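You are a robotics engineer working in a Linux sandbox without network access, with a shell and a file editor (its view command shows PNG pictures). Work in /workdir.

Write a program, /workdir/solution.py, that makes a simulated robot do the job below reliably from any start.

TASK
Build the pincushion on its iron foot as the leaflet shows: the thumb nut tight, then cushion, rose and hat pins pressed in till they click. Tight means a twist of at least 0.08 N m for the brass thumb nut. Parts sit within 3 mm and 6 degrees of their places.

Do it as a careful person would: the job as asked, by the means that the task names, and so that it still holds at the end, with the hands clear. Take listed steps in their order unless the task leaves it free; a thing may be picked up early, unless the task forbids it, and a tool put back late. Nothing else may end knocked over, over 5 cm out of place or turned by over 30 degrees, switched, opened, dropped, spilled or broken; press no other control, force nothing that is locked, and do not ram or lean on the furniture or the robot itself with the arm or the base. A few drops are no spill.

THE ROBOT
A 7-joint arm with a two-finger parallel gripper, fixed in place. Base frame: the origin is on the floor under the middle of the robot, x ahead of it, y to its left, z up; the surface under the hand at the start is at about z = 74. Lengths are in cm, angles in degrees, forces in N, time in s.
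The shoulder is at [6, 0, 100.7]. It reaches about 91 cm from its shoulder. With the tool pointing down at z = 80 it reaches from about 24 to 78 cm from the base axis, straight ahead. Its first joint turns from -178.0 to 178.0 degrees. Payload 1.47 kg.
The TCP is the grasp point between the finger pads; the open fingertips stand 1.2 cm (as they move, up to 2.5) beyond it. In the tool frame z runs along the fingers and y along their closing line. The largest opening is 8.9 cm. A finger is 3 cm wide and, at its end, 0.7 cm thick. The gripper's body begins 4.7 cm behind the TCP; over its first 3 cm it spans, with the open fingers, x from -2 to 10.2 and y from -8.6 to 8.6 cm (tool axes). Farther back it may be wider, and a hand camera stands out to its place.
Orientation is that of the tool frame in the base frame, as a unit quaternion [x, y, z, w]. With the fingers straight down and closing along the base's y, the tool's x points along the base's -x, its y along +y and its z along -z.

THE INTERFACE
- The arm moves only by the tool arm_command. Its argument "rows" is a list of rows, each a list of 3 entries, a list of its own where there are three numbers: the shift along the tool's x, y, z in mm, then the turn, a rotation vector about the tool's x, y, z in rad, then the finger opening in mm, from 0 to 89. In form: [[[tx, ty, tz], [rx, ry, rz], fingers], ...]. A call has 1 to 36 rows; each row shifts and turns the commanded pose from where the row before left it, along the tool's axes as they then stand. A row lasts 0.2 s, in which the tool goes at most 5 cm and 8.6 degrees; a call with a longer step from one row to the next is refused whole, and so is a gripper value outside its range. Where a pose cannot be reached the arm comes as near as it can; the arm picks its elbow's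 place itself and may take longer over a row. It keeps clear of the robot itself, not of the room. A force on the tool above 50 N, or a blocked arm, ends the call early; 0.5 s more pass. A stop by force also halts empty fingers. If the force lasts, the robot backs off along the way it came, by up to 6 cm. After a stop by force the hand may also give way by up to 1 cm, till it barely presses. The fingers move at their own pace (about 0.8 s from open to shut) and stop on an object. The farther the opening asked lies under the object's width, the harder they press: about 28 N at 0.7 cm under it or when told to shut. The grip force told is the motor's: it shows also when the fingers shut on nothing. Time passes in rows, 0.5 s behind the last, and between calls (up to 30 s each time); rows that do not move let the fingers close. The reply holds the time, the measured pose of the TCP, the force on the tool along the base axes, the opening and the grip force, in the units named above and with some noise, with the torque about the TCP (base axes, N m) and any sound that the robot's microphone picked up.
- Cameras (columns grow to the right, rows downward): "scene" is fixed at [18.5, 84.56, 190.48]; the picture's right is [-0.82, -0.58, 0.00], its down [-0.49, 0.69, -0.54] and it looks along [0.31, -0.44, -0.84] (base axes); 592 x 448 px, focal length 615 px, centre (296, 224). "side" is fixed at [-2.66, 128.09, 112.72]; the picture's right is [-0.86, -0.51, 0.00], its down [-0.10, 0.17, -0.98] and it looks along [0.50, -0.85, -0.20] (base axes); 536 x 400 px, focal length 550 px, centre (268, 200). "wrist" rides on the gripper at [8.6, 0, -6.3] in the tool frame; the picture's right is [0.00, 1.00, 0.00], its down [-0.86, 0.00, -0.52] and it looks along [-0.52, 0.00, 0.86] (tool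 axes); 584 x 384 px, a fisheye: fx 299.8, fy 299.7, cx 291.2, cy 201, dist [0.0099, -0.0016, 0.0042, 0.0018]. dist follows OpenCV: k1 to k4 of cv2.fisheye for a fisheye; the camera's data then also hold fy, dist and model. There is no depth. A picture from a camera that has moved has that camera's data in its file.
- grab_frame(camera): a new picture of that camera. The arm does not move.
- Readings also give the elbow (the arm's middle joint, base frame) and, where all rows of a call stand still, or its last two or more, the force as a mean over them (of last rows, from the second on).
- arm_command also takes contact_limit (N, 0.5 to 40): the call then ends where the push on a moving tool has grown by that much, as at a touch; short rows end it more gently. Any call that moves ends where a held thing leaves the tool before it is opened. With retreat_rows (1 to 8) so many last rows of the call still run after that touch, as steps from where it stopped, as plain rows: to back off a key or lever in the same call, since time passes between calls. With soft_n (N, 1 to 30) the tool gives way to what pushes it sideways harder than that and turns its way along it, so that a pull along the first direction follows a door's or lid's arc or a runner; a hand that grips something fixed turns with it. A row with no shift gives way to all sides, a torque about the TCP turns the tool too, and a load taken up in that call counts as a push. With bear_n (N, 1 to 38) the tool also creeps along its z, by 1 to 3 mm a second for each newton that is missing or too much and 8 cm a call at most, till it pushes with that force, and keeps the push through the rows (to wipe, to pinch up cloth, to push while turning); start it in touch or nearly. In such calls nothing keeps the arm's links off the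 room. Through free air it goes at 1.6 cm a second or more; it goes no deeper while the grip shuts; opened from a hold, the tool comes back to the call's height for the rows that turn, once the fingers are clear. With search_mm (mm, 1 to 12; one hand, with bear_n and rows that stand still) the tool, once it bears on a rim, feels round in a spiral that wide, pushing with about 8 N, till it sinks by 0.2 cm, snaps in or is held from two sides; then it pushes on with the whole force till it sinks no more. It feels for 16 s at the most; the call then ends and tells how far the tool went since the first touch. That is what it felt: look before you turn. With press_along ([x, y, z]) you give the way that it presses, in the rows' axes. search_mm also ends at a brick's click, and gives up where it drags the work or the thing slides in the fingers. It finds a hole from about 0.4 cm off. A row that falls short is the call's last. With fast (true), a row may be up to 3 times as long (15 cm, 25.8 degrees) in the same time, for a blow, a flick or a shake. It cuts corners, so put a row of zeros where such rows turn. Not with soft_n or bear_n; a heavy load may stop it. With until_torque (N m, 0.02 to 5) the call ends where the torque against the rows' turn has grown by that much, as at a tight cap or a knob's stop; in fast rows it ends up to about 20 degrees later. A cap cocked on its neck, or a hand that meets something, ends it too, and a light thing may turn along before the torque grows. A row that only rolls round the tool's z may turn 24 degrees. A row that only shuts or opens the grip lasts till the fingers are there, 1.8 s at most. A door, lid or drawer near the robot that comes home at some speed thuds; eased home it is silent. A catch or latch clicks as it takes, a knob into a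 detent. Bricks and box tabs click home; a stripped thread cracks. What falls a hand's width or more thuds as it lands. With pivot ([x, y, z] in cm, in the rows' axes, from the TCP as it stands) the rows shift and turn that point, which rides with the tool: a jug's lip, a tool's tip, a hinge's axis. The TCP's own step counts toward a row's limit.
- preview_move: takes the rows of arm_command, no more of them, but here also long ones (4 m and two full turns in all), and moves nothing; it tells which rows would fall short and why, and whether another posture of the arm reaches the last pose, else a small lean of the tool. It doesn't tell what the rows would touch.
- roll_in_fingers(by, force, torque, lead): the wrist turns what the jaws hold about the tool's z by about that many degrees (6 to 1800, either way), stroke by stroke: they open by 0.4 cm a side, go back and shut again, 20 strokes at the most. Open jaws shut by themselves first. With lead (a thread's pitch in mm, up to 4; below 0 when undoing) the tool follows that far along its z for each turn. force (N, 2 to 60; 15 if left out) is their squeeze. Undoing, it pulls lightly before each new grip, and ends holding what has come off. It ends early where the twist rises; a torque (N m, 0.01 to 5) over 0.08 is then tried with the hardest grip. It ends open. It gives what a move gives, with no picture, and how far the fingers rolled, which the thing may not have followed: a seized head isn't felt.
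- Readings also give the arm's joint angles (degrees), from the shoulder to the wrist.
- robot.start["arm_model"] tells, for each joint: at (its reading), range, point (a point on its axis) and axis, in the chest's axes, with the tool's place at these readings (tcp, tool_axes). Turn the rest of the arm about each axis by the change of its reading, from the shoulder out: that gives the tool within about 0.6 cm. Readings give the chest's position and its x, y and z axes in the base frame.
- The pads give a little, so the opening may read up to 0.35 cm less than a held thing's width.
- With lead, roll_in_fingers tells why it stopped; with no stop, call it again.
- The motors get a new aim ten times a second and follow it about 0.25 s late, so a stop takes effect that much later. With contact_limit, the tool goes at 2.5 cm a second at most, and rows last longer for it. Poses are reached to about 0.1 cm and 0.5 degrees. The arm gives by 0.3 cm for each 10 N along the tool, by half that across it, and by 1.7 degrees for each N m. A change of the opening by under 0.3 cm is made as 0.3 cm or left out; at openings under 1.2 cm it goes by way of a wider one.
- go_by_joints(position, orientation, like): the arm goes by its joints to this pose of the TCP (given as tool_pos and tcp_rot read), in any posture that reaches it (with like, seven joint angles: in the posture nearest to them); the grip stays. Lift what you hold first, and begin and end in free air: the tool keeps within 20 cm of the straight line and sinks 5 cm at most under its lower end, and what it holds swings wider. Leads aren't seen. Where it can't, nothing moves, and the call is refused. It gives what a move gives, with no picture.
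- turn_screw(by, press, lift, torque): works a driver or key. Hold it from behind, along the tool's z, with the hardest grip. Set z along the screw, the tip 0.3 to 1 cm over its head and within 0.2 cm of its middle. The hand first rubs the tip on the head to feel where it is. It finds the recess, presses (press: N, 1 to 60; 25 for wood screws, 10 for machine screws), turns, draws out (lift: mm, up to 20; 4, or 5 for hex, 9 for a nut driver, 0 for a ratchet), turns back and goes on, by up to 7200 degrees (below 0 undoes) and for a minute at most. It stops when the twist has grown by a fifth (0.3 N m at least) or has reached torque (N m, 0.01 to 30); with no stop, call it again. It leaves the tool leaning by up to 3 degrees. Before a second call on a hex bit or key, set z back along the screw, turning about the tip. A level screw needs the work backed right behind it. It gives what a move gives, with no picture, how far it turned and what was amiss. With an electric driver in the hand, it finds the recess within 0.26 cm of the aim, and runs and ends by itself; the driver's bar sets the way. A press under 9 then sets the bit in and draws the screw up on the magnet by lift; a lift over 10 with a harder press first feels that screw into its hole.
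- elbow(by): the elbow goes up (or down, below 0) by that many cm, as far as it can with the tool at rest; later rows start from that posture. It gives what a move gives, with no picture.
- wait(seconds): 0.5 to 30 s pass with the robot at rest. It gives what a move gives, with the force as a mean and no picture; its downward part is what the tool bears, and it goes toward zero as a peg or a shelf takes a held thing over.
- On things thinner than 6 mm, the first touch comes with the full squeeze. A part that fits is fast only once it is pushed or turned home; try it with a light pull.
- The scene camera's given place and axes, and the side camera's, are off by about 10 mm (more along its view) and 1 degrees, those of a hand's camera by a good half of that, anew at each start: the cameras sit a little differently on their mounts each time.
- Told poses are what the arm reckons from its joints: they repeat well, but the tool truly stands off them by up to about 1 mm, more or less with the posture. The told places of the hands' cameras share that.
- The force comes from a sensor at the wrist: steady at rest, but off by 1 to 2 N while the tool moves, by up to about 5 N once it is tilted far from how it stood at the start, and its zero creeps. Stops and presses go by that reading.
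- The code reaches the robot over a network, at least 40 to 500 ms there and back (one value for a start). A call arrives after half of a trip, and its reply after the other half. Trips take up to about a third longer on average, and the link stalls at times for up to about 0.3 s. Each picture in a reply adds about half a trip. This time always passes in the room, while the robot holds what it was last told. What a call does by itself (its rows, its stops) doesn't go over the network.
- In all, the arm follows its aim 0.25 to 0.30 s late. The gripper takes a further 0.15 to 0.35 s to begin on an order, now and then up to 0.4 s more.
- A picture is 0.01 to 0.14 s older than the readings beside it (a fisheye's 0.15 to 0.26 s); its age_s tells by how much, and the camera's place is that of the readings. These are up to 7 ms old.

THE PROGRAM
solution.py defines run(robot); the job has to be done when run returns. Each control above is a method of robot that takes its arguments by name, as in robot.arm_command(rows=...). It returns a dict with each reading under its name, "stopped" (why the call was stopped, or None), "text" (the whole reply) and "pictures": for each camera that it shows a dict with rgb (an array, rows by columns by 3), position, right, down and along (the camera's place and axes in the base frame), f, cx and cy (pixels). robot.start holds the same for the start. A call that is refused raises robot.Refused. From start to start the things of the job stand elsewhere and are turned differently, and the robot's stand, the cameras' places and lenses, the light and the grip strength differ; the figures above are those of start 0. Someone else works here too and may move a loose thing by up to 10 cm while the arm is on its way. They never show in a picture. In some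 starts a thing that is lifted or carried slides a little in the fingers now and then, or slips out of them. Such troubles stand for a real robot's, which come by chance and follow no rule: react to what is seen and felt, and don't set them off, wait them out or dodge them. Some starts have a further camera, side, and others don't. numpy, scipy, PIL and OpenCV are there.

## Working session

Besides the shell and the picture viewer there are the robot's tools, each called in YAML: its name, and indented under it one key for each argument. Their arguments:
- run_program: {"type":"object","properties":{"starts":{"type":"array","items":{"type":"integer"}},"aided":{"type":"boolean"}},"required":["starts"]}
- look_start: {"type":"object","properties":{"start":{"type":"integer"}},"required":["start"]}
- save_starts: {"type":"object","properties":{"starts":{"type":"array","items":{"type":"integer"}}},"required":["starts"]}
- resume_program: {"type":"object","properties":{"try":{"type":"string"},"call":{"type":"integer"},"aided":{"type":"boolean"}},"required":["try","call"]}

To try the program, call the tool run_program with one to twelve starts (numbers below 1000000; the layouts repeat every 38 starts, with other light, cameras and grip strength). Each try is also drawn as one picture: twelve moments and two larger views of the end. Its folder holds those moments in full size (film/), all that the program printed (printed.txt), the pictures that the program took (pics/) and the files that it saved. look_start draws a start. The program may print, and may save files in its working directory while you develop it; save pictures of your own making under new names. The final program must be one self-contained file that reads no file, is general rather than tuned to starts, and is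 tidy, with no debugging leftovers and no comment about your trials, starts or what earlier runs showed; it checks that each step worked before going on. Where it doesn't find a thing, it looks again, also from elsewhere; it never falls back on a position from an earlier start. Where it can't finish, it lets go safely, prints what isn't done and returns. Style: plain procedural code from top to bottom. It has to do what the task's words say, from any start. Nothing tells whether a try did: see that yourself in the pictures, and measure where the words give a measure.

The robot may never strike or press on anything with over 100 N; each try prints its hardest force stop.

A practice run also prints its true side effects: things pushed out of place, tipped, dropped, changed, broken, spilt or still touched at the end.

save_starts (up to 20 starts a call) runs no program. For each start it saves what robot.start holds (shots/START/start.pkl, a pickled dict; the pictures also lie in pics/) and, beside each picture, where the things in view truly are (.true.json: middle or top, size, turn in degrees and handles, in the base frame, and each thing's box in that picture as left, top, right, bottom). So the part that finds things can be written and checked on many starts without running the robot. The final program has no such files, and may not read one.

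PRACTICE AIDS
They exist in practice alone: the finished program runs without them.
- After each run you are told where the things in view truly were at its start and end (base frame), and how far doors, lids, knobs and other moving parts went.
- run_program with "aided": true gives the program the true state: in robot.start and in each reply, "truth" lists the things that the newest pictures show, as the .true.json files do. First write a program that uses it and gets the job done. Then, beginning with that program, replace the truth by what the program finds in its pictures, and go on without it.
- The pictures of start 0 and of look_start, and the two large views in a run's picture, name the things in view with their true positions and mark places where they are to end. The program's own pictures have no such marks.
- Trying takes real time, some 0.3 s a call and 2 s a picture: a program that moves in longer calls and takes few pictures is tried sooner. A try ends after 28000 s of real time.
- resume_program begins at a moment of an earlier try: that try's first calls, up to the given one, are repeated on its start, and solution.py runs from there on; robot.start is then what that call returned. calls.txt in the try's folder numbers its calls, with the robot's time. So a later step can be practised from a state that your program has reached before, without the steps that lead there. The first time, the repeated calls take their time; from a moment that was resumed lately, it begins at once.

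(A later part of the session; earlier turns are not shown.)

```bash
cd /workdir && cat src/b_cam.py src/c_room.py src/d_fit.py
```

```text
# ---------------------------------------------------------------- pictures

def view_of(picture):
    """A picture with the camera's told pose and the colours on a logarithmic scale."""
    log = np.log(cv2.GaussianBlur(np.float32(picture['rgb']), (0, 0), 0.7) + 8)
    axes = Rotation.from_matrix(np.transpose([picture['right'], picture['down'], picture['along']])).as_matrix()
    return dict(picture, log=log, told=(np.array(picture['position'], float), axes))


def lens_of(view, shift=None):
    """Place and axes of the camera, corrected for how it truly sits on the hand."""
    place, axes = view['told']
    if 'dist' not in view:
        return place, axes
    shift = S['lens shift'] if shift is None else shift
    return place + axes @ shift[:3], axes @ Rotation.from_rotvec(shift[3:6]).as_matrix()


def project(view, X, shift=None):
    """The pixels at which the view shows these points."""
    place, axes = lens_of(view, shift)
    Y = (X - place) @ axes
    if 'dist' not in view:
        return Y[..., :2] / np.maximum(Y[..., 2:], 1e-3) * view['f'] + [view['cx'], view['cy']]
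    r = np.hypot(Y[..., 0], Y[..., 1]) + 1e-9
    theta = np.arctan2(r, Y[..., 2])
    t, k = theta * theta, view['dist']
    scale = theta * (1 + t * (k[0] + t * (k[1] + t * (k[2] + t * k[3])))) / r
    return Y[..., :2] * scale[..., None] * [view['f'], view['fy']] + [view['cx'], view['cy']]


def sample(image, pixels):
    """The image's values at arrays of pixel positions; zero outside of it."""
    flat = np.float32(pixels).reshape(-1, 2)
    n = len(flat)
    flat = np.vstack([flat, np.zeros((-n % 1024, 2), np.float32)]).reshape(-1, 1024, 2)
    values = cv2.remap(image, flat, None, cv2.INTER_LINEAR).reshape((-1,) + image.shape[2:])
    return values[:n].reshape(pixels.shape[:-1] + image.shape[2:])


def open_pixels(view):
    """One where the picture shows the scene, zero on the fingers and beyond the lens's circle."""
    mask = np.zeros(view['rgb'].shape[:2], np.uint8)
    if 'dist' not in view:
        return np.float32(mask + 1)
    mask[4:-4, 4:-4] = 1
    rows, columns = np.indices(mask.shape)
    mask[np.hypot(columns - view['cx'], rows - view['cy']) > 315] = 0
    tip = fingertip(view['width'])
    for side in (-1, 1):
        for shape in (((0, 0), (0.75, 0), (0, 3.9), (1.5, 3.9)), ((0, 3.9), (1.9, 3.9), (1.0, 6), (4.2, 6))):
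            corners = [(x, side * (view['width'] / 2 + y), tip - back) for y, back in shape for x in (-1.55, 1.55)]
            outline = cv2.convexHull(np.int32(project(view, view['p'] + np.array(corners) @ view['R'].T)))
            cv2.fillConvexPoly(mask, outline, 0)
            cv2.polylines(mask, [outline], True, 0, 6)
    return np.float32(mask)


def look(robot):
    """A new view from the hand's camera, with the tool's pose at that moment."""
    view = dict(view_of(robot.grab_frame(camera='wrist')['pictures']['wrist']), width=S['width'], holding=S['held'])
    view['R'] = view['told'][1] @ S['lens axes'].T
    view['p'] = view['told'][0] - view['R'] @ S['lens place']
    return view


# ---------------------------------------------------------------- the board and the leaflet

def find_board(views):
    """Middle of the lilac board, from where the views show lilac beside the green table; None if they don't."""
    x, y = np.arange(20, 100, 0.5), np.arange(-70, 80, 0.5)
    plane = np.stack(grid(x, y, [TABLE + BOARD[2]]), -1).reshape(len(x), len(y), 3)
    votes, weight = np.zeros((2, len(x), len(y)))
    for view in views:
        pixels = project(view, plane)
        tone = sample(cv2.GaussianBlur(view['log'], (0, 0), 1.5), pixels) @ MIX
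        seen = (sample(open_pixels(view), pixels) > 0.99) & (tone[..., 0] > 3.9)
        if seen.any():
            table = np.median(tone[seen & (tone[..., 2] >= np.percentile(tone[seen, 2], 70))], 0)
            _, blueness, greenness = np.moveaxis(tone - table, -1, 0)
            votes += seen & (blueness > -0.1) & (greenness < -0.1)
            weight += seen
    votes = np.float32(np.where(weight > 0, votes / np.maximum(weight, 1) - 0.4, 0))
    cover = cv2.blur(votes, (int(4 * BOARD[1]) - 1, int(4 * BOARD[0]) - 1))
    if cover.max() < 0.12:
        return None
    return plane[cover > cover.max() - 0.004].mean(0)


def fit_outline(views, outline, start, spread, reaches):
    """Fit parameters so that the outline's points lie where the pictures grow brighter along its normals."""
    x, masks = start.copy(), [open_pixels(view) for view in views]
    for reach in reaches:
        A, b = [], []
        steps = np.arange(-reach - 1, reach + 1.1, 0.5)
        for view, mask in zip(views, masks):
            pixels, beside, outside = outline(view, x)
            along = unit(beside - pixels)
            normal = along[:, ::-1] * [1, -1]
            normal *= np.sign(((outside - pixels) * normal).sum(1))[:, None]
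            line = pixels[:, None] + steps[:, None] * normal[:, None]
            profile = sum(sample(view['log'], line + o * along[:, None])[..., 1] for o in (-1.5, 0, 1.5)) / 3
            rise = profile[:, 2:] - profile[:, :-2]
            i, j = np.arange(len(rise)), rise[:, 1:-1].argmax(1) + 1
            bend = np.minimum(rise[i, j - 1] - 2 * rise[i, j] + rise[i, j + 1], -1e-6)
            offset = steps[j + 1] + np.clip(0.25 * (rise[i, j - 1] - rise[i, j + 1]) / bend, -0.5, 0.5)
            good = (sample(mask, line).min(1) > 0.99) & (rise[i, j] > 0.025) & (profile.min(1) > 3.7)
            J = [((outline(view, x + 1e-4 * e)[0] - pixels) * normal).sum(1) / 1e-4 for e in np.eye(len(x))]
            A.append(np.transpose(J)[good])
            b.append(offset[good])
        A, b, step = np.vstack(A), np.concatenate(b), np.zeros(len(x))
        for cut in (reach, 0.6 * reach, 0.4 * reach):
            weight = np.clip(1 - ((b - A @ step) / max(cut, 1)) ** 2, 0, 1) ** 2
            step = np.linalg.solve(A.T @ (A * weight[:, None]) + np.diag(spread ** -2.0),
                                   A.T @ (weight * b) + (start - x) / spread ** 2)
        x = x + step
    return x, weight.sum() / max(len(b), 100)


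def board_outline(view, x):
    """The inner edge of the board's pale border; x is the lens shift, the board's place and turn, the border."""
    a, b = np.arange(-11, 11.1, 0.5), np.arange(-26.5, 26.6, 0.5)
    half = np.array(BOARD[:2]) - x[10]
    points = np.array([(s * half[0], y, 0) for s in (-1, 1) for y in b] + [(y, s * half[1], 0) for s in (-1, 1) for y in a])
    normals = np.repeat([-EX, EX, -EY, EY], [len(b), len(b), len(a), len(a)], 0)
    points = np.stack([points, points + 0.01 * np.cross(EZ, normals), points + 0.01 * normals])
    return project(view, points @ turn(EZ, x[9]).T + x[6:9], x)


def leaflet_outline(view, x):
    """The lower edge and the sides of the leaflet; x is the middle of that edge and its turn."""
    up = turn(EY, LEAFLET[2]) @ EZ
    a, b = np.arange(-20, 20.1, 1.0), np.arange(1, 12.1, 0.5)
    points = np.array([y * EY for y in a] + [s * LEAFLET[0] * EY + h * up for s in (-1, 1) for h in b])
    counts = [len(a), len(b), len(b)]
    points = np.stack([points, points + 0.01 * np.repeat([EY, up, up], counts, 0),
                       points + 0.01 * np.repeat([up, EY, -EY], counts, 0)])
    return project(view, points @ turn(EZ, x[2]).T + [x[0], x[1], TABLE + 0.55])


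def set_board(middle, yaw):
    """Note the board's pose; till the leaflet is measured, all the room behind the board counts as taken by it."""
    S['board'], S['board axes'], S['rod'], S['eyelets'] = middle, turn(EZ, yaw), middle + ROD * EZ, turn(EZ, yaw) @ EY
    S['leaflet'], S['leaflet axes'], S['leaflet reach'] = middle + [BOARD[0], 0, -BOARD[2]], np.eye(3), 60.0


def measure_board(views):
    """Find how the wrist camera sits on the hand together with the board's exact pose; True if they fit."""
    start = np.r_[np.zeros(6), S['board'], 0, 0.6]
    spread = np.r_[0.5, 0.5, 0.5, 0.01, 0.01, 0.01, 3, 3, 0.02, 3, 0.1]
    x, share = fit_outline(views, board_outline, start, spread, (16, 13, 10, 8, 6, 4, 3, 2, 2, 2))
    if share > 0.6:
        S['lens shift'] = x[:6]
        set_board(x[6:9], x[9])
    return share > 0.6


def measure_leaflet(views):
    """Find the leaflet behind the board."""
    places = np.stack(grid(np.arange(13, 24, 0.5), np.arange(-15, 15, 0.5), [0]), -1) + S['board'] * [1, 1, 0]
    contrast = np.zeros(len(places))
    for view in views:
        mask = open_pixels(view)
        edge, _, inside = np.swapaxes([leaflet_outline(view, x) for x in places], 0, 1)
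        sides = np.stack([edge + 4 * unit(inside - edge), edge - 4 * unit(inside - edge)])
        light = sample(view['log'], sides)[..., 0]
        contrast += (np.clip(light[0] - light[1], -0.3, 0.3) * (sample(mask, sides).min(0) > 0.99)).sum(1)
    x, share = fit_outline(views, leaflet_outline, places[contrast.argmax()], np.array([2.0, 2, 3]), (8, 6, 4, 3, 3))
    if share > 0.5:
        S['leaflet'], S['leaflet axes'] = np.array([x[0] - 0.3, x[1], TABLE]), turn(EZ, x[2])
        S['leaflet reach'] = LEAFLET[0]


# ---------------------------------------------------------------- keeping clear of things

def fingertip(width):
    """How far the fingertips stand beyond the TCP at this opening."""
    return float(np.sqrt(5.5 ** 2 - (width / 2 - 0.9) ** 2) - 3.0)


def hand_balls(width):
    """The hand as balls (x, y, z, radius) in the tool frame."""
    finger = [(x, y, 0, 0) for x in (-1.5, 0, 1.5) for y in (0, 0.7)]
    finger += [(x, 0.37, back, 0.37) for x in (-1.15, -0.58, 0, 0.58, 1.15) for back in (0.37, 1.0, 1.7)]
    finger += [(x, 0.6, back, 0.6) for x in (-0.95, 0, 0.95) for back in (2.4, 3.3)]
    finger += [(x, y, back, r) for x in (-0.5, 0.5) for y, back, r in ((1.3, 4.4, 1.2), (2.5, 5.8, 1.7), (2.6, 7.6, 1.8))]
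    balls = [(x, side * (width / 2 + y), fingertip(width) - back, r) for x, y, back, r in finger for side in (-1, 1)]
    balls += [(x, y, -5.45, 0.8) for x in (-1.2, -0.6, 0, 0.6, 1.2) for y in (-3, -2, -1, 0, 1, 2, 3)]
    balls += [(0, y, -7.2, 2.5) for y in (-3, 0, 3)]
    balls += [(0, y, z, 4.3) for y in (-1.5, 1.5) for z in (-10.5, -14)]
    balls += [(-4, y, z, 2.6) for y in (-1.5, 1.5) for z in (-8.8, -11)]
    balls += [(8.9, 0, -6.8, 2.7), (7.4, 0, -9.5, 1.6), (6, 0, -11.3, 1.6), (4.6, 0, -13, 1.6)]
    balls += [(0, 0, z, 6.0) for z in (-19, -23, -27)]
    return np.array(balls)


def to_box(X, middle, half):
    d = np.abs(X - np.float32(middle)) - np.float32(half)
    return np.linalg.norm(np.maximum(d, 0), axis=-1) + np.minimum(d.max(-1), 0)


def to_cylinder(X, middle, axis, radius, half):
    d = X - np.float32(middle)
    h = d @ np.float32(axis)
    side, end = np.sqrt(np.maximum((d * d).sum(-1) - h * h, 0)) - radius, np.abs(h) - half
    return np.hypot(np.maximum(side, 0), np.maximum(end, 0)) + np.minimum(np.maximum(side, end), 0)


def to_ground(X):
    """Distance of points from the table and the board."""
    local = (X - np.float32(S['board'])) @ np.float32(S['board axes'])
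    return np.minimum(local[..., 2] + BOARD[2], to_box(local, (0, 0, -BOARD[2]), BOARD))


def to_leaflet(X):
    local = (X - np.float32(S['leaflet'])) @ np.float32(S['leaflet axes'])
    lean = np.radians(LEAFLET[2])
    d = np.stack([local[..., 2] * np.sin(lean) - local[..., 0] * np.cos(lean),
                  np.abs(local[..., 1]) - S['leaflet reach'], local[..., 2] - LEAFLET[1]], -1)
    return np.linalg.norm(np.maximum(d, 0), axis=-1) + np.minimum(d.max(-1), 0)


def to_things(X, but=()):
    """Distance of points from the leaflet, the foot and all parts but the named ones."""
    local = (X - np.float32(S['board'])) @ np.float32(S['board axes'])
    d = np.minimum(to_leaflet(X), to_box(local, (0, 0, 0), (5.2, 5.2, 1.4)))
    d = np.minimum(d, to_cylinder(local, (0, 0, 0), EZ, 3.4, 3.0))
    for x, y in HOLDERS:
        d = np.minimum(d, to_cylinder(local, (x, y, 0), EZ, 0.75, 1.45))
    if 'rod' not in but:
        d = np.minimum(d, to_cylinder(X, S['rod'] - ROD / 2 * EZ, EZ, 0.4, ROD / 2))
    for name, (middle, axis) in S['poses'].items():
        if name not in but:
            d = np.minimum(d, to_cylinder(X, middle, axis, *size_of(name)))
    return d


def clearance(p, R, balls, but=()):
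    """For each tool pose, the least gap between the balls and the ground, and between them and the things."""
    X = np.float32(p.reshape(-1, 1, 3) + balls[:, :3] @ np.swapaxes(R.reshape(-1, 3, 3), 1, 2))
    return (to_ground(X) - balls[:, 3]).min(1), (to_things(X, but) - balls[:, 3]).min(1)


def route(p, R):
    """The lowest way of the hand to a pose that is well clear of everything, as poses; None if there is none."""
    goal = inverse(p, R)[0]
    balls = np.vstack([hand_balls(S['width']), hand_balls(S['opening']), S['load']])
    ends = np.array(clearance(np.array([S['p'], p]), np.array([S['R'], R]), balls))
    n = int(2 + max(np.abs(goal[0] - S['q']).max() / 6, np.linalg.norm(p - S['p']) / 3))
    t = np.linspace(0, 1, n)[:, None]
    axes = forward(S['q'] + t * (goal - S['q']))[1]
    axes[0], axes[-1] = S['R'], R
    turns = np.concatenate([[S['R']] * 9, axes, [R] * 9])
    outward = unit((np.array([S['p'], p]) + np.array([S['R'], R]) @ [3, 0, -8] - S['rod']) * [1, 1, 0])
    for back, aside, height in zip(*grid([0, 5, 13], [0, 5], [0, 10, 13, 16, 20, 25, 31])):
        a, b = np.maximum([S['p'], p] + aside * outward - back * EX, [-np.inf, -np.inf, TABLE + height])
        places = np.vstack([np.linspace(S['p'], a, 9), a + t * (b - a), np.linspace(b, p, 9)])
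        away = np.linalg.norm(places[:, None] - [S['p'], p], axis=2)
        gaps = clearance(places, turns, balls)
        clear = (gaps[0] > np.minimum(4.8, (ends[0] - 0.3 + 0.5 * away).min(1))).all()
        clear &= (gaps[1] > np.minimum(1.6, (np.minimum(ends[1], 0.5) - 0.1 + 0.15 * away).min(1))).all()
        if clear and inverse(places, turns, 0)[1][np.r_[away[:9, 0] > 4, [True] * (n + 9)]].all():
            return [(a, S['R'])] + list(zip(a + t * (b - a), axes))[1:] + [(p, R)]
    return None


def waiting_pose():
    """A tool pose high over the table, between the robot and the board."""
    return S['board'] * [0.75, 0.75, 0] + (TABLE + 32) * EZ, turn(EZ, 90.0) @ DOWN


def settle_arm(robot, p, R):
    """Go by joints to a pose in free air, so that the arm takes its elbow-up posture."""
    quaternion, like = Rotation.from_matrix(R).as_quat(), inverse(p, R)[0][0]
    with suppress(robot.Refused):
        note(robot.go_by_joints(position=p.tolist(), orientation=quaternion.tolist(), like=like.tolist()))


def regroup(robot):
    """Lift the hand gently over the work and take it to the waiting pose."""
    p, R = waiting_pose()
    over = S['p'] + max(TABLE + 27 - S['p'][2], 0) * EZ
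    if all(move(robot, goal, step=0.5, contact_limit=5) for goal in (over, p)) and S['p'][2] > TABLE + 26:
        settle_arm(robot, p, R)


def travel(robot, p, R):
    """Take the hand to a pose, keeping the elbow up; True on arrival."""
    goal, reached = inverse(p, R)
    for attempt in range(3 * reached[0]):
< truncated lines 291-320 >
...and good.any():
        spread = np.min([np.minimum(angle(look, look[k]), 55) for k in chosen], 0) if chosen else 0
        worth = spread - 0.04 * np.abs(q - last).sum(1) - 1.5 * distance - 35 * strain(q)
        chosen.append(np.argmax(np.where(good, worth, -np.inf)))
        good &= angle(look, look[chosen[-1]]) > 12
        last = q[chosen[-1]]
    chosen.sort(key=lambda k: q[k, 6] * -np.sign(S['q'][6]))
    return [(p[k], R[k]) for k in chosen]

# ---------------------------------------------------------------- seeing the parts

MIX = np.float32([[0.3, 0.5, 0.2], [-1, -0.15, 1], [-0.73, 0.98, -0.28]]).T   # from log colours to tones
SHADOW = (-0.38, -0.13, -0.005, 0.1, 0.05, 0.005)                                # what a shadow adds to a tone
CRISP = {'rose': 0.3}               # how far the edges of a ragged part can be trusted
FOCAL = 450.0                       # focal length of the straightened cut-outs that parts are matched in
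SHEET = 128                         # points in a part's drawing, for its edges and for its faces each


def likeness(tone, material, change=0):
    """Log likelihood of the tones for a material."""
    mean, spread = np.float32(np.add(TONES[material], change)).reshape(2, 3)
    return -4 * np.log1p((((tone - mean) / spread) ** 2).sum(-1) / 5) - np.log(spread).sum()


def backdrop(view):
    """What the picture would show without the parts, as names of materials, and where that is the board's top."""
    rows, columns = np.indices(view['rgb'].shape[:2])[:, ::2, ::2] + 0.5
    flat = np.stack([(columns - view['cx']) / view['f'], (rows - view['cy']) / view['fy']], -1)
    theta = np.linspace(0, 1.5, 60)
    bent = theta * np.polyval(np.r_[view['dist'][::-1], 1], theta ** 2)
    theta = np.interp(np.linalg.norm(flat, axis=-1), bent, theta)[..., None]
    place, axes = lens_of(view)
    rays = np.concatenate([unit(flat) * np.sin(theta), np.cos(theta)], -1) @ axes.T

    def hits(origin, frame, middle, half):
        ends = (np.array([-1, 1])[:, None, None, None] * half + middle - (place - origin) @ frame) / (rays @ frame + 1e-12)
        return np.maximum(ends.min(0).max(-1), 0) < ends.max(0).min(-1)

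    board = S['board'], S['board axes']
    names = np.where(hits(*board, (0, 0, -BOARD[2]), (30, 46, 0.01)), 'table', 'any').astype('U6')
    names[hits(*board, (0, 0, -BOARD[2] / 2), (BOARD[0] + 0.05, BOARD[1] + 0.05, BOARD[2] / 2))] = 'border'
    names[hits(*board, (0, 0, 0), (BOARD[0] - 0.7, BOARD[1] - 0.7, 0.01))] = 'lilac'
    leaning = S['leaflet axes'] @ turn(EY, LEAFLET[2])
    names[hits(S['leaflet'], leaning, (1, 0, 15.3), (1, LEAFLET[0] + 0.2, 15.3))] = 'paper'
    for half in ((5.1, 5.1, 1.2), (2.5, 2.5, 3), (0.5, 0.5, ROD + 0.2)):
        names[hits(*board, (0, 0, half[2] / 2), np.multiply(half, (1, 1, 0.5)))] = 'any'
    for x, y in HOLDERS:
        names[hits(*board, (x, y, 0.75), (0.65, 0.65, 0.75))] = 'any'
    return names.repeat(2, 0).repeat(2, 1), hits(*board, (0, 0, 0), (BOARD[0], BOARD[1], 0.01)).repeat(2, 0).repeat(2, 1)


def study(view):
    """Maps of the view: its tones under even light, how well the bare work place explains them, open pixels, bare board."""
    if 'maps' in view:
        return view['maps']
    names, on_board = backdrop(view)
    free = open_pixels(view)
    names[free == 0] = 'black'
    tone = view['log'] @ MIX
    plain = (names == 'lilac') | (names == 'table')
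    light = tone - np.where((names == 'lilac')[..., None], TONES['lilac'][:3], TONES['table'][:3])
    usual = np.median(light[plain], 0) if plain.any() else np.median(light, (0, 1))
    weight = plain * np.exp(-(((light - usual) / [0.6, 0.25, 0.06]) ** 2).sum(-1))
    sums = cv2.resize(np.float32(np.dstack([(light - usual) * weight[..., None], weight])), None, fx=0.25, fy=0.25,
                      interpolation=cv2.INTER_AREA)
    sums = cv2.resize(cv2.GaussianBlur(sums, (0, 0), 7), free.shape[::-1])
    tone = np.float32(tone - usual - sums[..., :3] / (sums[..., 3:] + 0.03))
    bare = np.full(free.shape, -99, np.float32)
    for material in np.unique(names[::4, ::4]):
        near = cv2.dilate(np.uint8(names == material), np.ones((3, 3))) > 0
        bare[near] = np.max([bare[near], likeness(tone[near], material),
                             likeness(tone[near], material, SHADOW) - 1], 0)
    if view['holding']:
        free = np.pad(np.ones_like(free[4:-4, 4:-4]), 4)
    on_board &= ~np.isin(names, ['any', 'paper'])
    view['maps'] = np.float32(np.dstack([tone, np.maximum(bare, likeness(tone, 'any') - 3), free, on_board]))
    return view['maps']


def evidence(maps, material):
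    """How much better the material explains each pixel than the bare work place does."""
    like = np.max([likeness(maps[..., :3], one) for one in material.split()], 0)
    return np.tanh((like - maps[..., 3]) / 3) * maps[..., 4]


def drawings(kind, distance):
    """For each height of view, points on the part's visible edges and faces, with the viewer towards its +x."""
    if (kind, distance) in S['drawings']:
        return S['drawings'][kind, distance]
    corners, materials = profile_of(kind), [point[2] for point in PROFILES[kind]]
    runs = np.roll(corners, -1, 0) - corners
    lengths, normals = np.linalg.norm(runs, axis=1), unit(runs)[:, ::-1] * [1, -1]
    marked = (angle(normals, np.roll(normals, 1, 0)) > 40) | (np.array(materials) != np.roll(materials, 1))
    solid = cv2.erode(cv2.fillPoly(np.zeros((800, 400), np.uint8), [np.int32(corners * 100 + [0, 400])], 1), np.ones((5, 5)))
    counts = np.ceil(lengths / 0.15).astype(int)
    run = np.repeat(np.arange(len(runs)), counts)
    spots = corners[run] + runs[run] * np.concatenate([(np.arange(n) + 0.5) / n for n in counts])[:, None]
    ring = np.radians(np.arange(3, 360, 6.0))

    def spun(flat, bearing):
        return np.stack([flat[:, 0] * np.cos(bearing), flat[:, 0] * np.sin(bearing), flat[:, 1]], -1)

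    def pick(points, weights, eye):
        keep = np.flatnonzero(weights > 0)
        path = points[keep, None] + unit(eye - points[keep])[:, None] * (0.06 * 1.16 ** np.arange(32))[:, None]
        cells = np.int32(np.clip([100 * path[..., 2] + 400, 100 * np.hypot(path[..., 0], path[..., 1])], 0, [[[799]], [[399]]]))
        keep = keep[~solid[cells[0], cells[1]].any(1)]
        total = np.cumsum(weights[keep])
        return keep[np.searchsorted(total, (np.arange(SHEET) + 0.5) / SHEET * total[-1])], total[-1]

    sheets = []
    for height in np.radians(np.arange(-90, 91, 5)):
        eye = distance * np.array([np.cos(height) + 1e-3, 0, np.sin(height)])
        i, bearing = grid(np.arange(len(corners)), ring)
        rims = spun(corners[i], bearing)
        before, after = [(spun(normals[j], bearing) * (eye - rims)).sum(1) > 0 for j in (i - 1, i)]
        rim_lengths = corners[i, 0] * np.radians(6) * ((before != after) | (marked[i] & before))
        cosine = (spots[:, 0] - normals[run, 1] * (eye[2] - spots[:, 1]) / (normals[run, 0] + 1e-9)) / eye[0]
        j, side = grid(np.arange(len(run)), [-1, 1])
        grazed = side * np.arccos(np.clip(cosine[j], -1, 1))
        edges = np.vstack([rims, spun(spots[j], grazed)])
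        ways = np.vstack([unit(np.cross(EZ, rims)), spun(unit(runs)[run[j]], grazed)])
        weights = np.r_[rim_lengths, ((lengths / counts)[run] * (np.abs(cosine) < 1) * (normals[run, 0] > 0))[j]]
        e, length = pick(edges, weights * np.linalg.norm(np.cross(ways, unit(eye - edges)), axis=1), eye)
        j, bearing = grid(np.arange(len(run)), ring)
        faces = spun(spots[j], bearing)
        facing = (spun(normals[run[j]], bearing) * unit(eye - faces)).sum(1)
        f, area = pick(faces, facing * spots[j, 0] * np.radians(6) * (lengths / counts)[run[j]], eye)
        shades = np.searchsorted(sorted(set(materials)), materials)[run[j[f]]]
        sheets.append((np.float32(np.vstack([edges[e], edges[e] + 0.01 * ways[e], faces[f]])), shades, length, area))
    S['drawings'][kind, distance] = [np.array(column) for column in zip(*sheets)]
    return S['drawings'][kind, distance]


def cut_out(view, kind, middle, reach):
    """The view round a spot, straightened, as maps of edges and of materials at three grades of blur."""
    place = lens_of(view)[0]
    ahead, distance = unit(middle - place), np.linalg.norm(middle - place)
    axes = np.stack([across(ahead), np.cross(ahead, across(ahead)), ahead], 1)
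    n = int(reach * FOCAL / distance)
    spots = np.moveaxis(np.indices((2 * n + 1, 2 * n + 1))[::-1], 0, -1)
    pixels = project(view, place + np.dstack([spots - n, np.full(spots.shape[:2], FOCAL)]) @ axes.T)
    maps = np.dstack([sample(study(view)[..., i:i + 3].copy(), pixels) for i in (0, 3)])
    maps[..., 4] = maps[..., 4] > 0.99
    if maps[n // 2:-n // 2, n // 2:-n // 2, 4].mean() < 0.4:
        return None
    tone = cv2.GaussianBlur(maps[..., :3] * np.float32([1, 0.6, 1.6]), (0, 0), 0.9)
    gy, gx = np.gradient(tone, axis=(0, 1))
    doubled = ((gx + 1j * gy) ** 2).sum(-1)
    slope, bearing = np.float32(np.sqrt(np.abs(doubled))), np.angle(doubled)
    step = np.dstack([np.cos(bearing / 2), np.sin(bearing / 2)])
    ridge = (slope >= sample(slope, spots + step)) & (slope > sample(slope, spots - step))
    edges = ridge * slope ** 2 / (slope ** 2 + 0.018 ** 2) * cv2.erode(maps[..., 4], np.ones((5, 5)))
    edges = np.float32(edges[..., None] * np.dstack([np.cos(bearing), np.sin(bearing)]))
    shades = [evidence(maps, material) for material in sorted({point[2] for point in PROFILES[kind]})]
    grades = []
    for blur in np.maximum(np.array([0.25, 0.11, 0.04]) * FOCAL / distance, [2.5, 1.8, 1.2]):
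        grades.append((np.dstack([cv2.GaussianBlur(edges, (0, 0), blur) * np.float32(2.2 * blur), maps[..., 4:]]),
                       np.vstack([np.dstack([cv2.GaussianBlur(s, (0, 0), 0.6 * blur), maps[..., 5]]) for s in shades])))
    sheets = drawings(kind, min((12, 19, 32), key=lambda d: abs(d - distance)))
    return {'place': place, 'axes': axes, 'n': n, 'grades': grades, 'sheets': sheets}


def agreement(cut, grade, poses):
    """For poses (middle and axis): the part's edges and colours found in the cut-out, and how much of it is in sight."""
    middle, axis = poses[:, :3], unit(poses[:, 3:])
    eye = cut['place'] - middle
    side = unit(np.cross(axis, eye))
    frame = np.stack([np.cross(side, axis), side, axis], 1)
    points, shades, length, area = cut['sheets']
    k = np.int32(np.round((180 - angle(eye, axis)) / 5))
    frame = np.concatenate([frame @ cut['axes'], frame[..., 2:]], 2)
    Y = points[k] @ np.float32(frame) + np.float32(np.c_[-eye @ cut['axes'], middle[:, 2] - S['board'][2]])[:, None]
    pixels = np.clip(Y[..., :2] / Y[..., 2:3] * np.float32(FOCAL) + cut['n'], 0, 2 * cut['n'])
    low = Y[..., 3] < -0.05
    dx, dy = np.moveaxis(pixels[:, SHEET:2 * SHEET] - pixels[:, :SHEET], -1, 0)
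    c, s, free, board = np.moveaxis(sample(cut['grades'][grade][0], pixels[:, :SHEET]), -1, 0)
    free = free * (1 - board * low[:, :SHEET])
    edges = (free * (np.clip((c * (dy * dy - dx * dx) - 2 * s * dx * dy) / (dx * dx + dy * dy + 1e-9), -0.2, 1) - 0.15)).mean(1)
    pixels[:, 2 * SHEET:, 1] += shades[k] * (2 * cut['n'] + 1)
    shade, board = np.moveaxis(sample(cut['grades'][grade][1], pixels[:, 2 * SHEET:]), -1, 0)
    colours = (shade * (1 - board * low[:, 2 * SHEET:])).mean(1)
    return np.array([edges * length[k] / length.mean(), colours * area[k] / area.mean(), free.mean(1)])


def climb(score, guesses, spread, rounds, tries):
    """The guesses evolved towards a higher score, the best first; spread shapes the first steps."""
    x, shape = np.array(guesses), np.tile(np.eye(6), (len(guesses), 1, 1))
    ranks = np.log(tries // 5 + 0.5) - np.log(np.arange(1, tries // 5 + 1))
    ranks /= ranks.sum()
    for _ in range(rounds):
        noise = S['dice'].standard_normal((len(x), tries // 2, 6))
        steps = np.concatenate([noise, -noise], 1) @ np.swapaxes(np.linalg.cholesky(shape), 1, 2)
        order = np.argsort(-score((x[:, None] + steps @ spread).reshape(-1, 6)).reshape(len(x), -1), 1)
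        best = np.take_along_axis(steps, order[:, :len(ranks), None], 1)
        x = x + ranks @ best @ spread
        x[:, 3:] = unit(x[:, 3:])
        shape = 0.45 * shape + 0.55 * np.swapaxes(best, 1, 2) @ (ranks[:, None] * best) + 1e-6 * np.eye(6)
    return x[np.argsort(-score(x))]


def sphere(count):
    """Evenly spread directions."""
    height = 1 - (np.arange(count) + 0.5) * 2 / count
    bearing = np.arange(count) * np.pi * (3 - np.sqrt(5))
    return np.stack([np.sqrt(1 - height ** 2) * np.cos(bearing), np.sqrt(1 - height ** 2) * np.sin(bearing), height], 1)


def gap_under(name, poses):
    """How far the part would hover over the table or the board in these poses; below zero it would cut into them."""
    corners, axis = profile_of(name), unit(poses[:, 3:])
    side = unit(np.cross(axis, EZ + 1e-4 * EX))
    bearing = np.radians(np.arange(0, 360, 22.5))[:, None, None]
    spokes = np.cos(bearing) * side + np.sin(bearing) * np.cross(axis, side)
    points = poses[:, :3] + corners[:, 0, None, None, None] * spokes + corners[:, 1, None, None, None] * axis
    return to_ground(points).min((0, 1))


def fit(name, views, pose, spread, anyhow=False, prior=None, tint=1.0):
    """The part's pose near a guess, as middle and axis, and how well the views bear it out.

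    spread shapes the search steps. With anyhow, every direction of the axis is tried. prior rates poses beforehand.
    tint is how much the part's colours count beside its edges.
    """
    kind = kind_of(name)
    wide = np.linalg.norm(spread[:3], axis=1).max()
    cuts = [cut_out(view, kind, pose[:3], np.linalg.norm(size_of(kind)) + 0.4 + 2.5 * wide) for view in views]
    cuts = [cut for cut in cuts if cut]
    if len(cuts) < max(1, min(2, len(views))):
        return pose, -1.0

    def scorer(grade, colour):
        def score(poses):
            found = sum(agreement(cut, grade, poses) for cut in cuts) / len(cuts)
            return CRISP.get(kind, 1) * found[0] + tint * colour * found[1] + (prior(poses) if prior else 0)
        return score

    guesses = np.tile(pose, (3, 1))
    if anyhow:
        axes = np.vstack([[EZ, EZ, -EZ], sphere(36)])
        guesses = climb(scorer(0, 1.2), np.c_[np.tile(pose[:3], (len(axes), 1)), axes], spread, 3, 16)[:14]
    guesses = climb(scorer(0, 1.0), guesses, spread * (0.5 if anyhow else 1), 4, 30)[:8]
    guesses = climb(scorer(1, 0.7), guesses, spread * 0.12 / wide, 5, 30)[:3]
    guesses = climb(scorer(2, 0.5), guesses, spread * 0.05 / wide, 9, 40)
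    edges, colours, sight = sum(agreement(cut, 2, guesses[:1]) for cut in cuts)[:, 0]
    return guesses[0], (CRISP.get(kind, 1) * edges + 0.4 * tint * colours) / max(sight, 0.7 * len(cuts))


def steps_of(name, shift, lean):
    """Search steps of this size in place, and of this many cm at the part's rim in its direction."""
    return np.diag([shift] * 3 + [lean / np.linalg.norm(size_of(name))] * 3)
```

```bash
cd /workdir && cat src/d_locate.py src/e_survey.py src/f_grasp.py
```

```text
# ---------------------------------------------------------------- finding the parts

# The support by the pictures from which on a place is worth a closer look, and from which on the part counts as seen there.
SUPPORT = {'lace bobbin': (0.15, 0.42), 'pearl collar': (0.15, 0.4), 'green bobbin': (0.12, 0.32), 'tart tin': (0.18, 0.33),
           'thumb nut': (0.12, 0.4), 'cushion': (0.2, 0.48), 'rose': (-0.12, 0.12), 'hat pin': (0.07, 0.19)}


def ground_at(X):
    """The points brought down onto the table or the board."""
    on_board = (np.abs(((X - S['board']) @ S['board axes'])[..., :2]) < BOARD[:2]).all(-1)
    return X * [1, 1, 0] + (S['board'][2] - BOARD[2] * ~on_board)[..., None] * EZ


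def likely_places(name, views, count):
    """Free places where the views best show the part's colours."""
    radius, half = size_of(name)
    x, y = np.arange(-26, 26, 0.5), np.arange(-46, 46, 0.5)
    places = ground_at(np.stack(grid(x, y, [0]), -1) + S['board']) + min(radius, half) * EZ
    materials = {one for point in PROFILES[kind_of(name)] for one in point[2].split()} - {'any', 'hole'}
    total, weight = 0, 0.5
    for view in views:
        maps = study(view)
        shades = np.max([evidence(maps, material) for material in materials], 0)
        pixels = project(view, places)
        size = radius * view['f'] / np.linalg.norm(places - lens_of(view)[0], axis=1)
        blurs = np.array([1.5, 3, 6, 12, 24])
        blurred = np.stack([sample(cv2.GaussianBlur(shades, (0, 0), blur), pixels) for blur in blurs], 1)
        k = np.abs(np.log(0.45 * size[:, None] / blurs)).argmin(1)
        seen = sample(maps[..., 4].copy(), pixels)
        total, weight = total + seen * blurred[np.arange(len(k)), k], weight + seen
    worth = np.where(has_room(name, places) & (weight > 1.4), total / weight, -9)
    found = []
    while len(found) < count and worth.max() > -0.3:
        found.append(places[worth.argmax()])
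        worth[np.linalg.norm(places - found[-1], axis=1) < radius + 0.8] = -9
    return found


def best_views(views, middle, count):
    """The views that show a spot nearest and free of the fingers."""
    sight = [sample(study(view)[..., 4].copy(), project(view, middle + 1.5 * sphere(12))).mean() ** 2
             / np.linalg.norm(lens_of(view)[0] - middle) for view in views]
    return [views[k] for k in np.argsort(sight)[::-1][:count] if sight[k] > 0]


def resting(name):
    """Rates poses of a loose part: it doesn't cut into the ground, and seldom hovers over it."""
    def prior(poses):
        gap = gap_under(name, poses)
        return -0.5 * np.clip(-gap - 0.1, 0, 2) - 0.1 * np.clip(gap - 0.3, 0, 3)
    return prior


def stubs():
    """Where the middle of a pin would be in each of the board's holders."""
    return S['board'] + np.c_[HOLDERS, [0.3 + size_of('hat pin')[1]] * len(HOLDERS)] @ S['board axes'].T


def has_room(name, places):
    return to_things(places, [name]) > 0.75 * size_of(name).min()


def measure(name, views, middle):
    """The pose of a loose part near this place, and its support."""
    if kind_of(name) == 'hat pin' and np.linalg.norm(stubs() - middle, axis=1).min() < 1:
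        return fit(name, views, np.r_[middle, EZ], np.diag([0.15, 0.15, 0.15, 0, 0, 0]))
    pose, support = fit(name, views, np.r_[middle, EZ], steps_of(name, 0.5, 0.45), True, resting(name))
    if name not in REVERSIBLE:
        flipped = fit(name, views, pose * [1, 1, 1, -1, -1, -1], steps_of(name, 0.3, 0.3), False, resting(name))
        pose, support = max((pose, support), flipped, key=lambda found: found[1])
    upright, share = fit(name, views, np.r_[pose[:3], EZ], np.diag([0.25, 0.25, 0.25, 0, 0, 0]))
    levels = S['board'][2] + size_of(name)[1] - np.array([0, BOARD[2]])
    levels = levels[np.abs(levels - upright[2]) < 0.2]
    if len(levels) and (share > 0.93 * support or (name == 'rose' and angle(pose[3:], EZ) < 20)):
        pose, support = np.r_[upright[:2], levels[0], EZ], share
    return pose, support if has_room(name, pose[:3]) else -1.0


def is_there(name, support):
    return support > SUPPORT[kind_of(name)][1]


def search(name, views):
    """Note the likeliest pose of a loose part anywhere in the views, apart from places already found empty."""
    def is_new(place):
        return has_room(name, place) and all(np.linalg.norm(place - empty) > 1.5 for empty in S['empty'])

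    S['poses'].pop(name, None)
    for places in [stubs()] * (kind_of(name) == 'hat pin') + [likely_places(name, views, 5)]:
        fits = [measure(name, best_views(views, place, 4), place) for place in places if is_new(place)]
        fits = [found for found in fits if is_new(found[0][:3]) and found[1] > SUPPORT[kind_of(name)][0]]
        if fits:
            S['poses'][name] = np.split(max(fits, key=lambda found: found[1])[0], 2)
            return


def take_stock(views):
    """Find all loose parts anew, the most striking ones first."""
    order = ('cushion', 'lace bobbin', 'tart tin', 'green bobbin', 'thumb nut', 'pearl collar', 'rose', 'hat pin 1', 'hat pin 2')
    loose = [name for name in order if name not in S['done']]
    for name in loose:
        S['poses'].pop(name, None)
    for name in loose:
        search(name, views)


def find_eyelets(views, middle, axis):
    """The direction from the cushion's middle to one of the pins' holes; None if the views don't show them."""
    top = middle + size_of('cushion')[1] * axis
    spokes = turn(axis, np.arange(360.0)) @ across(axis)
    rings = top + EYELET * spokes[:, None] + np.array([0.1, 0.5])[:, None, None, None] * spokes[::30]
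    contrast = np.zeros(360)
    for view in views:
        if angle(lens_of(view)[0] - top, axis) < 68:
            light, free = np.moveaxis(sample(study(view)[..., [0, 4]].copy(), project(view, rings)), -1, 0)
            contrast += (free.min((0, 2)) > 0.99) * (light[1] - light[0]).mean(1)
    contrast += np.roll(contrast, 180)
    near = (contrast.argmax() + np.arange(-8, 9)) % 360
    if contrast.max() < 0.3:
        return None
    return unit(np.maximum(contrast[near] - 0.5 * contrast.max(), 0) @ spokes[near])


# ---------------------------------------------------------------- looking round

def look_round(robot, target, distances, elevations, count):
    """Pictures of the target from several sides."""
    return [look(robot) for p, R in viewpoints(target, distances, elevations, count) if travel(robot, p, R)]


def survey(robot):
    """Pictures that show the whole work place, each spot from several sides."""
    set_fingers(robot, WIDE)
    return [view for along in (0, 18, -18)
            for view in look_round(robot, S['board'] + [-1, along, 0], [33, 37], [55, 70, 85], 3)]


def begin(robot):
    """Take in the first readings and give the first pictures; till the board is seen, all the far table counts as taken."""
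    start = robot.start
    S.update({'arm': start['arm_model'], 'chest': np.array(start['chest position'], float), 'clicks': 0, 'opening': WIDE,
              'held': None, 'load': np.zeros((0, 4)), 'poses': {}, 'done': [], 'empty': [], 'lens shift': np.zeros(6),
              'aim': np.zeros(3), 'drawings': {}, 'dice': np.random.default_rng(0)})
    note(start)
    set_board(S['chest'] * [1, 1, 0] + [70, 0, TABLE + BOARD[2]], 0.0)
    views = [dict(view_of(picture), width=S['width'], p=S['p'], R=S['R']) for picture in start['pictures'].values()]
    place, axes = next(view['told'] for view in views if 'dist' in view)
    S['lens place'], S['lens axes'] = (place - S['p']) @ S['R'], S['R'].T @ axes
    return views


def learn_work_place(robot, views):
    """Find the board, the leaflet and the parts; True if the board was found."""
    for bearing in (0.0, 30.0, -30.0, 0.0):
        middle = find_board(views)
        if middle is not None:
            set_board(middle, 0.0)
            settle_arm(robot, *waiting_pose())
            views = survey(robot)
            nearer = find_board(views)
            set_board(middle if nearer is None else nearer, 0.0)
            if len(views) > 3 and measure_board(views):
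                measure_leaflet(views)
                take_stock(views)
                return True
            regroup(robot)
        settle_arm(robot, turn(EZ, bearing) @ [40, 0, TABLE + 36], turn(EZ, bearing + 180) @ DOWN)
        views = [look(robot), view_of(robot.grab_frame(camera='scene')['pictures']['scene'])]
    return False


def find(robot, name):
    """Measure a loose part from close by; where it isn't, look for it anew. True if it was found."""
    S['empty'] = []
    for _ in range(5):
        if name in S['poses']:
            middle = S['poses'][name][0]
            set_fingers(robot, WIDE)
            views = look_round(robot, middle, [14, 17, 20, 24, 29], [35, 50, 65, 80], 4)
            pose, support = measure(name, views, middle)
            if np.linalg.norm(pose[:3] - middle) > 1:
                pose, support = measure(name, views, pose[:3])
            if len(views) > 1 and is_there(name, support) and np.linalg.norm(pose[:3] - middle) < 3:
                S['poses'][name] = np.split(pose, 2)
                return True
            S['empty'].append(middle)
        take_stock(survey(robot))
    return False


# ---------------------------------------------------------------- choosing a grasp

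# The leans at which a part may be put down, the best first, and how far the flat parts may hover then.
LEANS = (0, 15, -15, 38, -38, 70, -70, 90, -90, 105, -105, 115, -115)
HOVER = {'tart tin': 1.0, 'rose': 1.5}


def seat_of(name, level=2):
    """The part's middle when its lower end is at one of its three heights."""
    aside = {'hat pin 1': EYELET, 'hat pin 2': -EYELET}.get(name, 0) * S['eyelets']
    return S['rod'] + aside + (SEATS[kind_of(name)][level] + size_of(name)[1] - ROD) * EZ


def grips_of(name):
    """Ways to hold a part: the hand's pitch against it, its middle and axis in the tool frame, and their worth."""
    width, heights, span = GRIPS[kind_of(name)]
    pitch, aside, depth, height = grid(np.arange(-180, 180, 10.0), [-1.1, -0.85, -0.65, -0.4, 0, 0.4, 0.65, 0.85, 1.1],
                                       [0.35, 0.48, 0.58, 0.7, 0.8, 0.9, 1.0, 1.3, 1.8], heights)
    axes = turn(EY, -pitch) @ -EZ
    middles = np.stack([aside, 0 * aside, fingertip(width) - depth], 1) - height[:, None] * axes
    margin = np.minimum(depth - span * np.abs(axes[:, 0]), 1.5 - np.abs(aside) - span * np.abs(axes[:, 2])) + span / 2
    worth = 2.5 * np.log(np.clip(margin, 0.1, 1.0)) + 0.1 * depth - 0.5 * np.abs(aside) + 1.5 * (height - heights[0])
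    return pitch, middles, axes, worth


def awkward(tilt):
    """The cost of working with the hand tilted so far from straight down."""
    return 0.02 * np.abs(tilt) + (tilt / 55) ** 2


def hand_gaps(p, R, widths, but=()):
    """For tool poses, the least gaps to the ground and to the things while the fingers go between these widths."""
    fingers = [balls[balls[:, 2] > -7] for balls in map(hand_balls, widths[1:])]
    return clearance(p, R, np.vstack([hand_balls(widths[0])] + fingers), but)


def poses_for(middle, grip, lean=0.0):
    """Tool poses, all round, that bring a part held in this grip to a place, with its axis leaning as asked."""
    upright = turn(EY, np.degrees(np.arctan2(grip[1][0], -grip[1][2]))) @ DOWN
    R = turn(EZ, np.arange(0, 360, 15.0)) @ turn(EY, lean) @ swing(upright @ grip[1], EZ) @ upright
    return middle - R @ grip[0], R


def mountable(name, pitch, middles):
    """Which grips leave the hand clear of the stack and the ground when the part is put in its place."""
    width, good = width_of(name), np.zeros(len(pitch), bool)
    loose = [other for other in S['poses'] if other not in S['done']]
    chosen = np.flatnonzero(np.abs(pitch - 20) < 81)
    for bearing in (0.0, 180.0, 90.0, -90.0):
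        chosen = chosen[~good[chosen]]
        R = turn(EZ, bearing + 180) @ turn(EY, pitch[chosen]) @ DOWN
        p = seat_of(name, 1) - np.einsum('nij,nj->ni', R, middles[chosen])
        if len(p):
            ground, things = hand_gaps(p, R, (width + 0.8, width), loose)
            good[chosen] = (ground > 0.5) & (things > 0.09)
    return good


def grasps(name, middle, axis, pitch, middles, worth):
    """The best reachable grasps of a loose part among these grips: grip's number, tool pose and opening."""
    width = width_of(name)
    spokes = turn(axis, np.arange(0, 360, 10.0)) @ unit(np.cross(np.cross(axis, EZ + 1e-3 * EX), axis))
    frames = np.stack([spokes, np.cross(axis, spokes), 0 * spokes + axis], -1)
    pitches, number = np.unique(pitch, return_inverse=True)
    R = frames[:, None] @ turn(EY, pitches) @ DOWN
    q, reachable = np.zeros(R.shape[:2] + (7,)), angle(R[..., 2], -EZ) < 72
    if not reachable.any():
        return
    q[reachable], reachable[reachable] = inverse(middle - 2 * R[reachable][..., 2], R[reachable])
    side, k = np.nonzero(reachable[:, number])
    cost = strain(q) + awkward(angle(R[..., 2], -EZ))
    R, worth = R[side, number[k]], worth[k] - cost[side, number[k]]
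    p = middle - np.einsum('nij,nj->ni', R, middles[k])
    tips = np.array([(x, y * (width / 2 + 0.7), fingertip(width)) for x in (-1.5, 1.5) for y in (-1, 1)])
    order = np.flatnonzero(to_ground(p[:, None] + tips @ np.swapaxes(R, 1, 2)).min(1) > 0.12)
    order = order[np.argsort(-worth[order])]
    for play, least in ((1.6, 0.35), (0.9, 0.12)):
        for batch in np.array_split(order, len(order) // 400 + 1):
            if len(batch):
                ground, things = hand_gaps(p[batch], R[batch], (width + play, width), [name])
                good = np.flatnonzero((ground > 0.12) & (things > least))
                for i in batch[good[np.argsort(-worth[batch[good]] - 1.2 * np.minimum(things[good], 1.2))]][:3]:
                    if inverse(np.array([p[i], p[i] - 4 * R[i, :, 2], p[i] + 4 * EZ]), R[[i, i, i]])[1].all():
                        yield k[i], p[i], R[i], width + play


def best_pose(p, R, width, but=(), rise=4.0):
    """Of several tool poses the one that is clear, in reach also from above, and handiest; None if none is."""
    if not len(p):
        return None
    q, good = inverse(p, R)
    ground, things = hand_gaps(p, R, (width + 0.8, width), but)
    good &= inverse(p + rise * EZ, R)[1] & (ground > 0.1) & (things > -0.1)
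    worth = np.minimum(things, 2) - 0.002 * np.abs(q - S['q']).sum(1) - 2 * strain(q)
    k = np.argmax(np.where(good, worth, -np.inf))
    return (p[k], R[k]) if good[k] else None


def free_spots(name):
    """Flat places with the most room round them, where a part can be put down."""
    spots = ground_at(np.stack(grid(np.arange(-20, 9, 1.5), np.arange(-30, 31, 1.5), [0]), -1) + S['board'])
    edge = np.abs((np.abs((spots - S['board']) @ S['board axes'])[:, :2] - BOARD[:2]).max(1))
    worth = np.minimum(np.minimum(to_things(spots + EZ, [name]), 2 * edge), 10)
    worth += 0.4 * np.minimum(np.linalg.norm(spots - S['board'], axis=1), 23)
    worth -= 0.2 * np.abs(np.linalg.norm(spots[:, :2], axis=1) - 58) + 2 * (spots[:, 2] < S['board'][2] - 0.5)
    found = []
    for _ in range(3):
        found.append(spots[worth.argmax()])
        worth[np.linalg.norm(spots - found[-1], axis=1) < 8] = -np.inf
    return found


def height_of(name, lean):
    """How high the part's middle is when it touches the ground at this lean."""
    return (profile_of(name) @ [abs(np.sin(np.radians(lean))), -np.cos(np.radians(lean))]).max()


def put_down_pose(name, grip, lean):
    """A tool pose with the held part on a free spot, leaning to the robot's left or right; None if there is none."""
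    width = width_of(name)
    for spot in free_spots(name):
        p, R = poses_for(spot + height_of(name, lean) * EZ, grip, lean)
        p[:, 2] += np.clip(0.15 - hand_gaps(p, R, (width + 0.8, width))[0], 0, HOVER.get(name, 0.3) + 0.3)
        sideways = np.abs(R @ grip[1] @ unit(spot * [1, 1, 0])) < 0.6
        pose = best_pose(p[sideways], R[sideways], width, [name])
        if pose:
            return pose
    return None


def plan_grasp(name):
    """A grasp from which the part can be mounted, or else put down nearer to upright.

    Gives the grip, the tool pose, the opening and the lean to put it down at (None to mount it); None if there is none.
    """
    middle, axis = S['poses'][name]
    ends = [axis]
    if name in REVERSIBLE:
        outward = (middle - S['board']) / BOARD * [1, 1, 0]
        axis = axis * np.sign(axis @ (EZ + 0.3 * unit(outward ** 5)))
        ends = [axis, -axis]
    pitch, middles, axes, worth = grips_of(name)
    direct = mountable(name, pitch, middles)
    for lean in (None,) + LEANS:
        tilt = (pitch + (lean or 0) + 180) % 360 - 180
        chosen, cost = np.flatnonzero(direct), awkward(tilt)
        if lean is not None:
            up, balls = (turn(EY, tilt) @ DOWN)[:, 2], hand_balls(width_of(name))
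            lowest = (balls[:, :3] @ up.T - balls[:, 3:]).min(0) - (up * middles).sum(1)
            hover = np.maximum(0.15 - lowest - height_of(name, lean), 0)
            chosen, cost = np.flatnonzero((np.abs(tilt - 10) < 61) & (hover < HOVER.get(name, 0.3))), cost + hover
        for end in ends:
            found = grasps(name, middle, end, pitch[chosen], middles[chosen], (worth - cost)[chosen])
            for _, (k, p, R, opening) in zip(range(6), found):
                grip = middles[chosen[k]], axes[chosen[k]]
                if (mounting_pose(name, grip) if lean is None else put_down_pose(name, grip, lean)):
                    return grip, p, R, opening, lean
    return None


def mounting_pose(name, grip):
    """A tool pose with the held part where it is let go on the stack; None if there is none."""
    rim, release, _ = SEATS[kind_of(name)]
    return best_pose(*poses_for(seat_of(name, 1), grip), width_of(name), [name], rim - release + 2)
```

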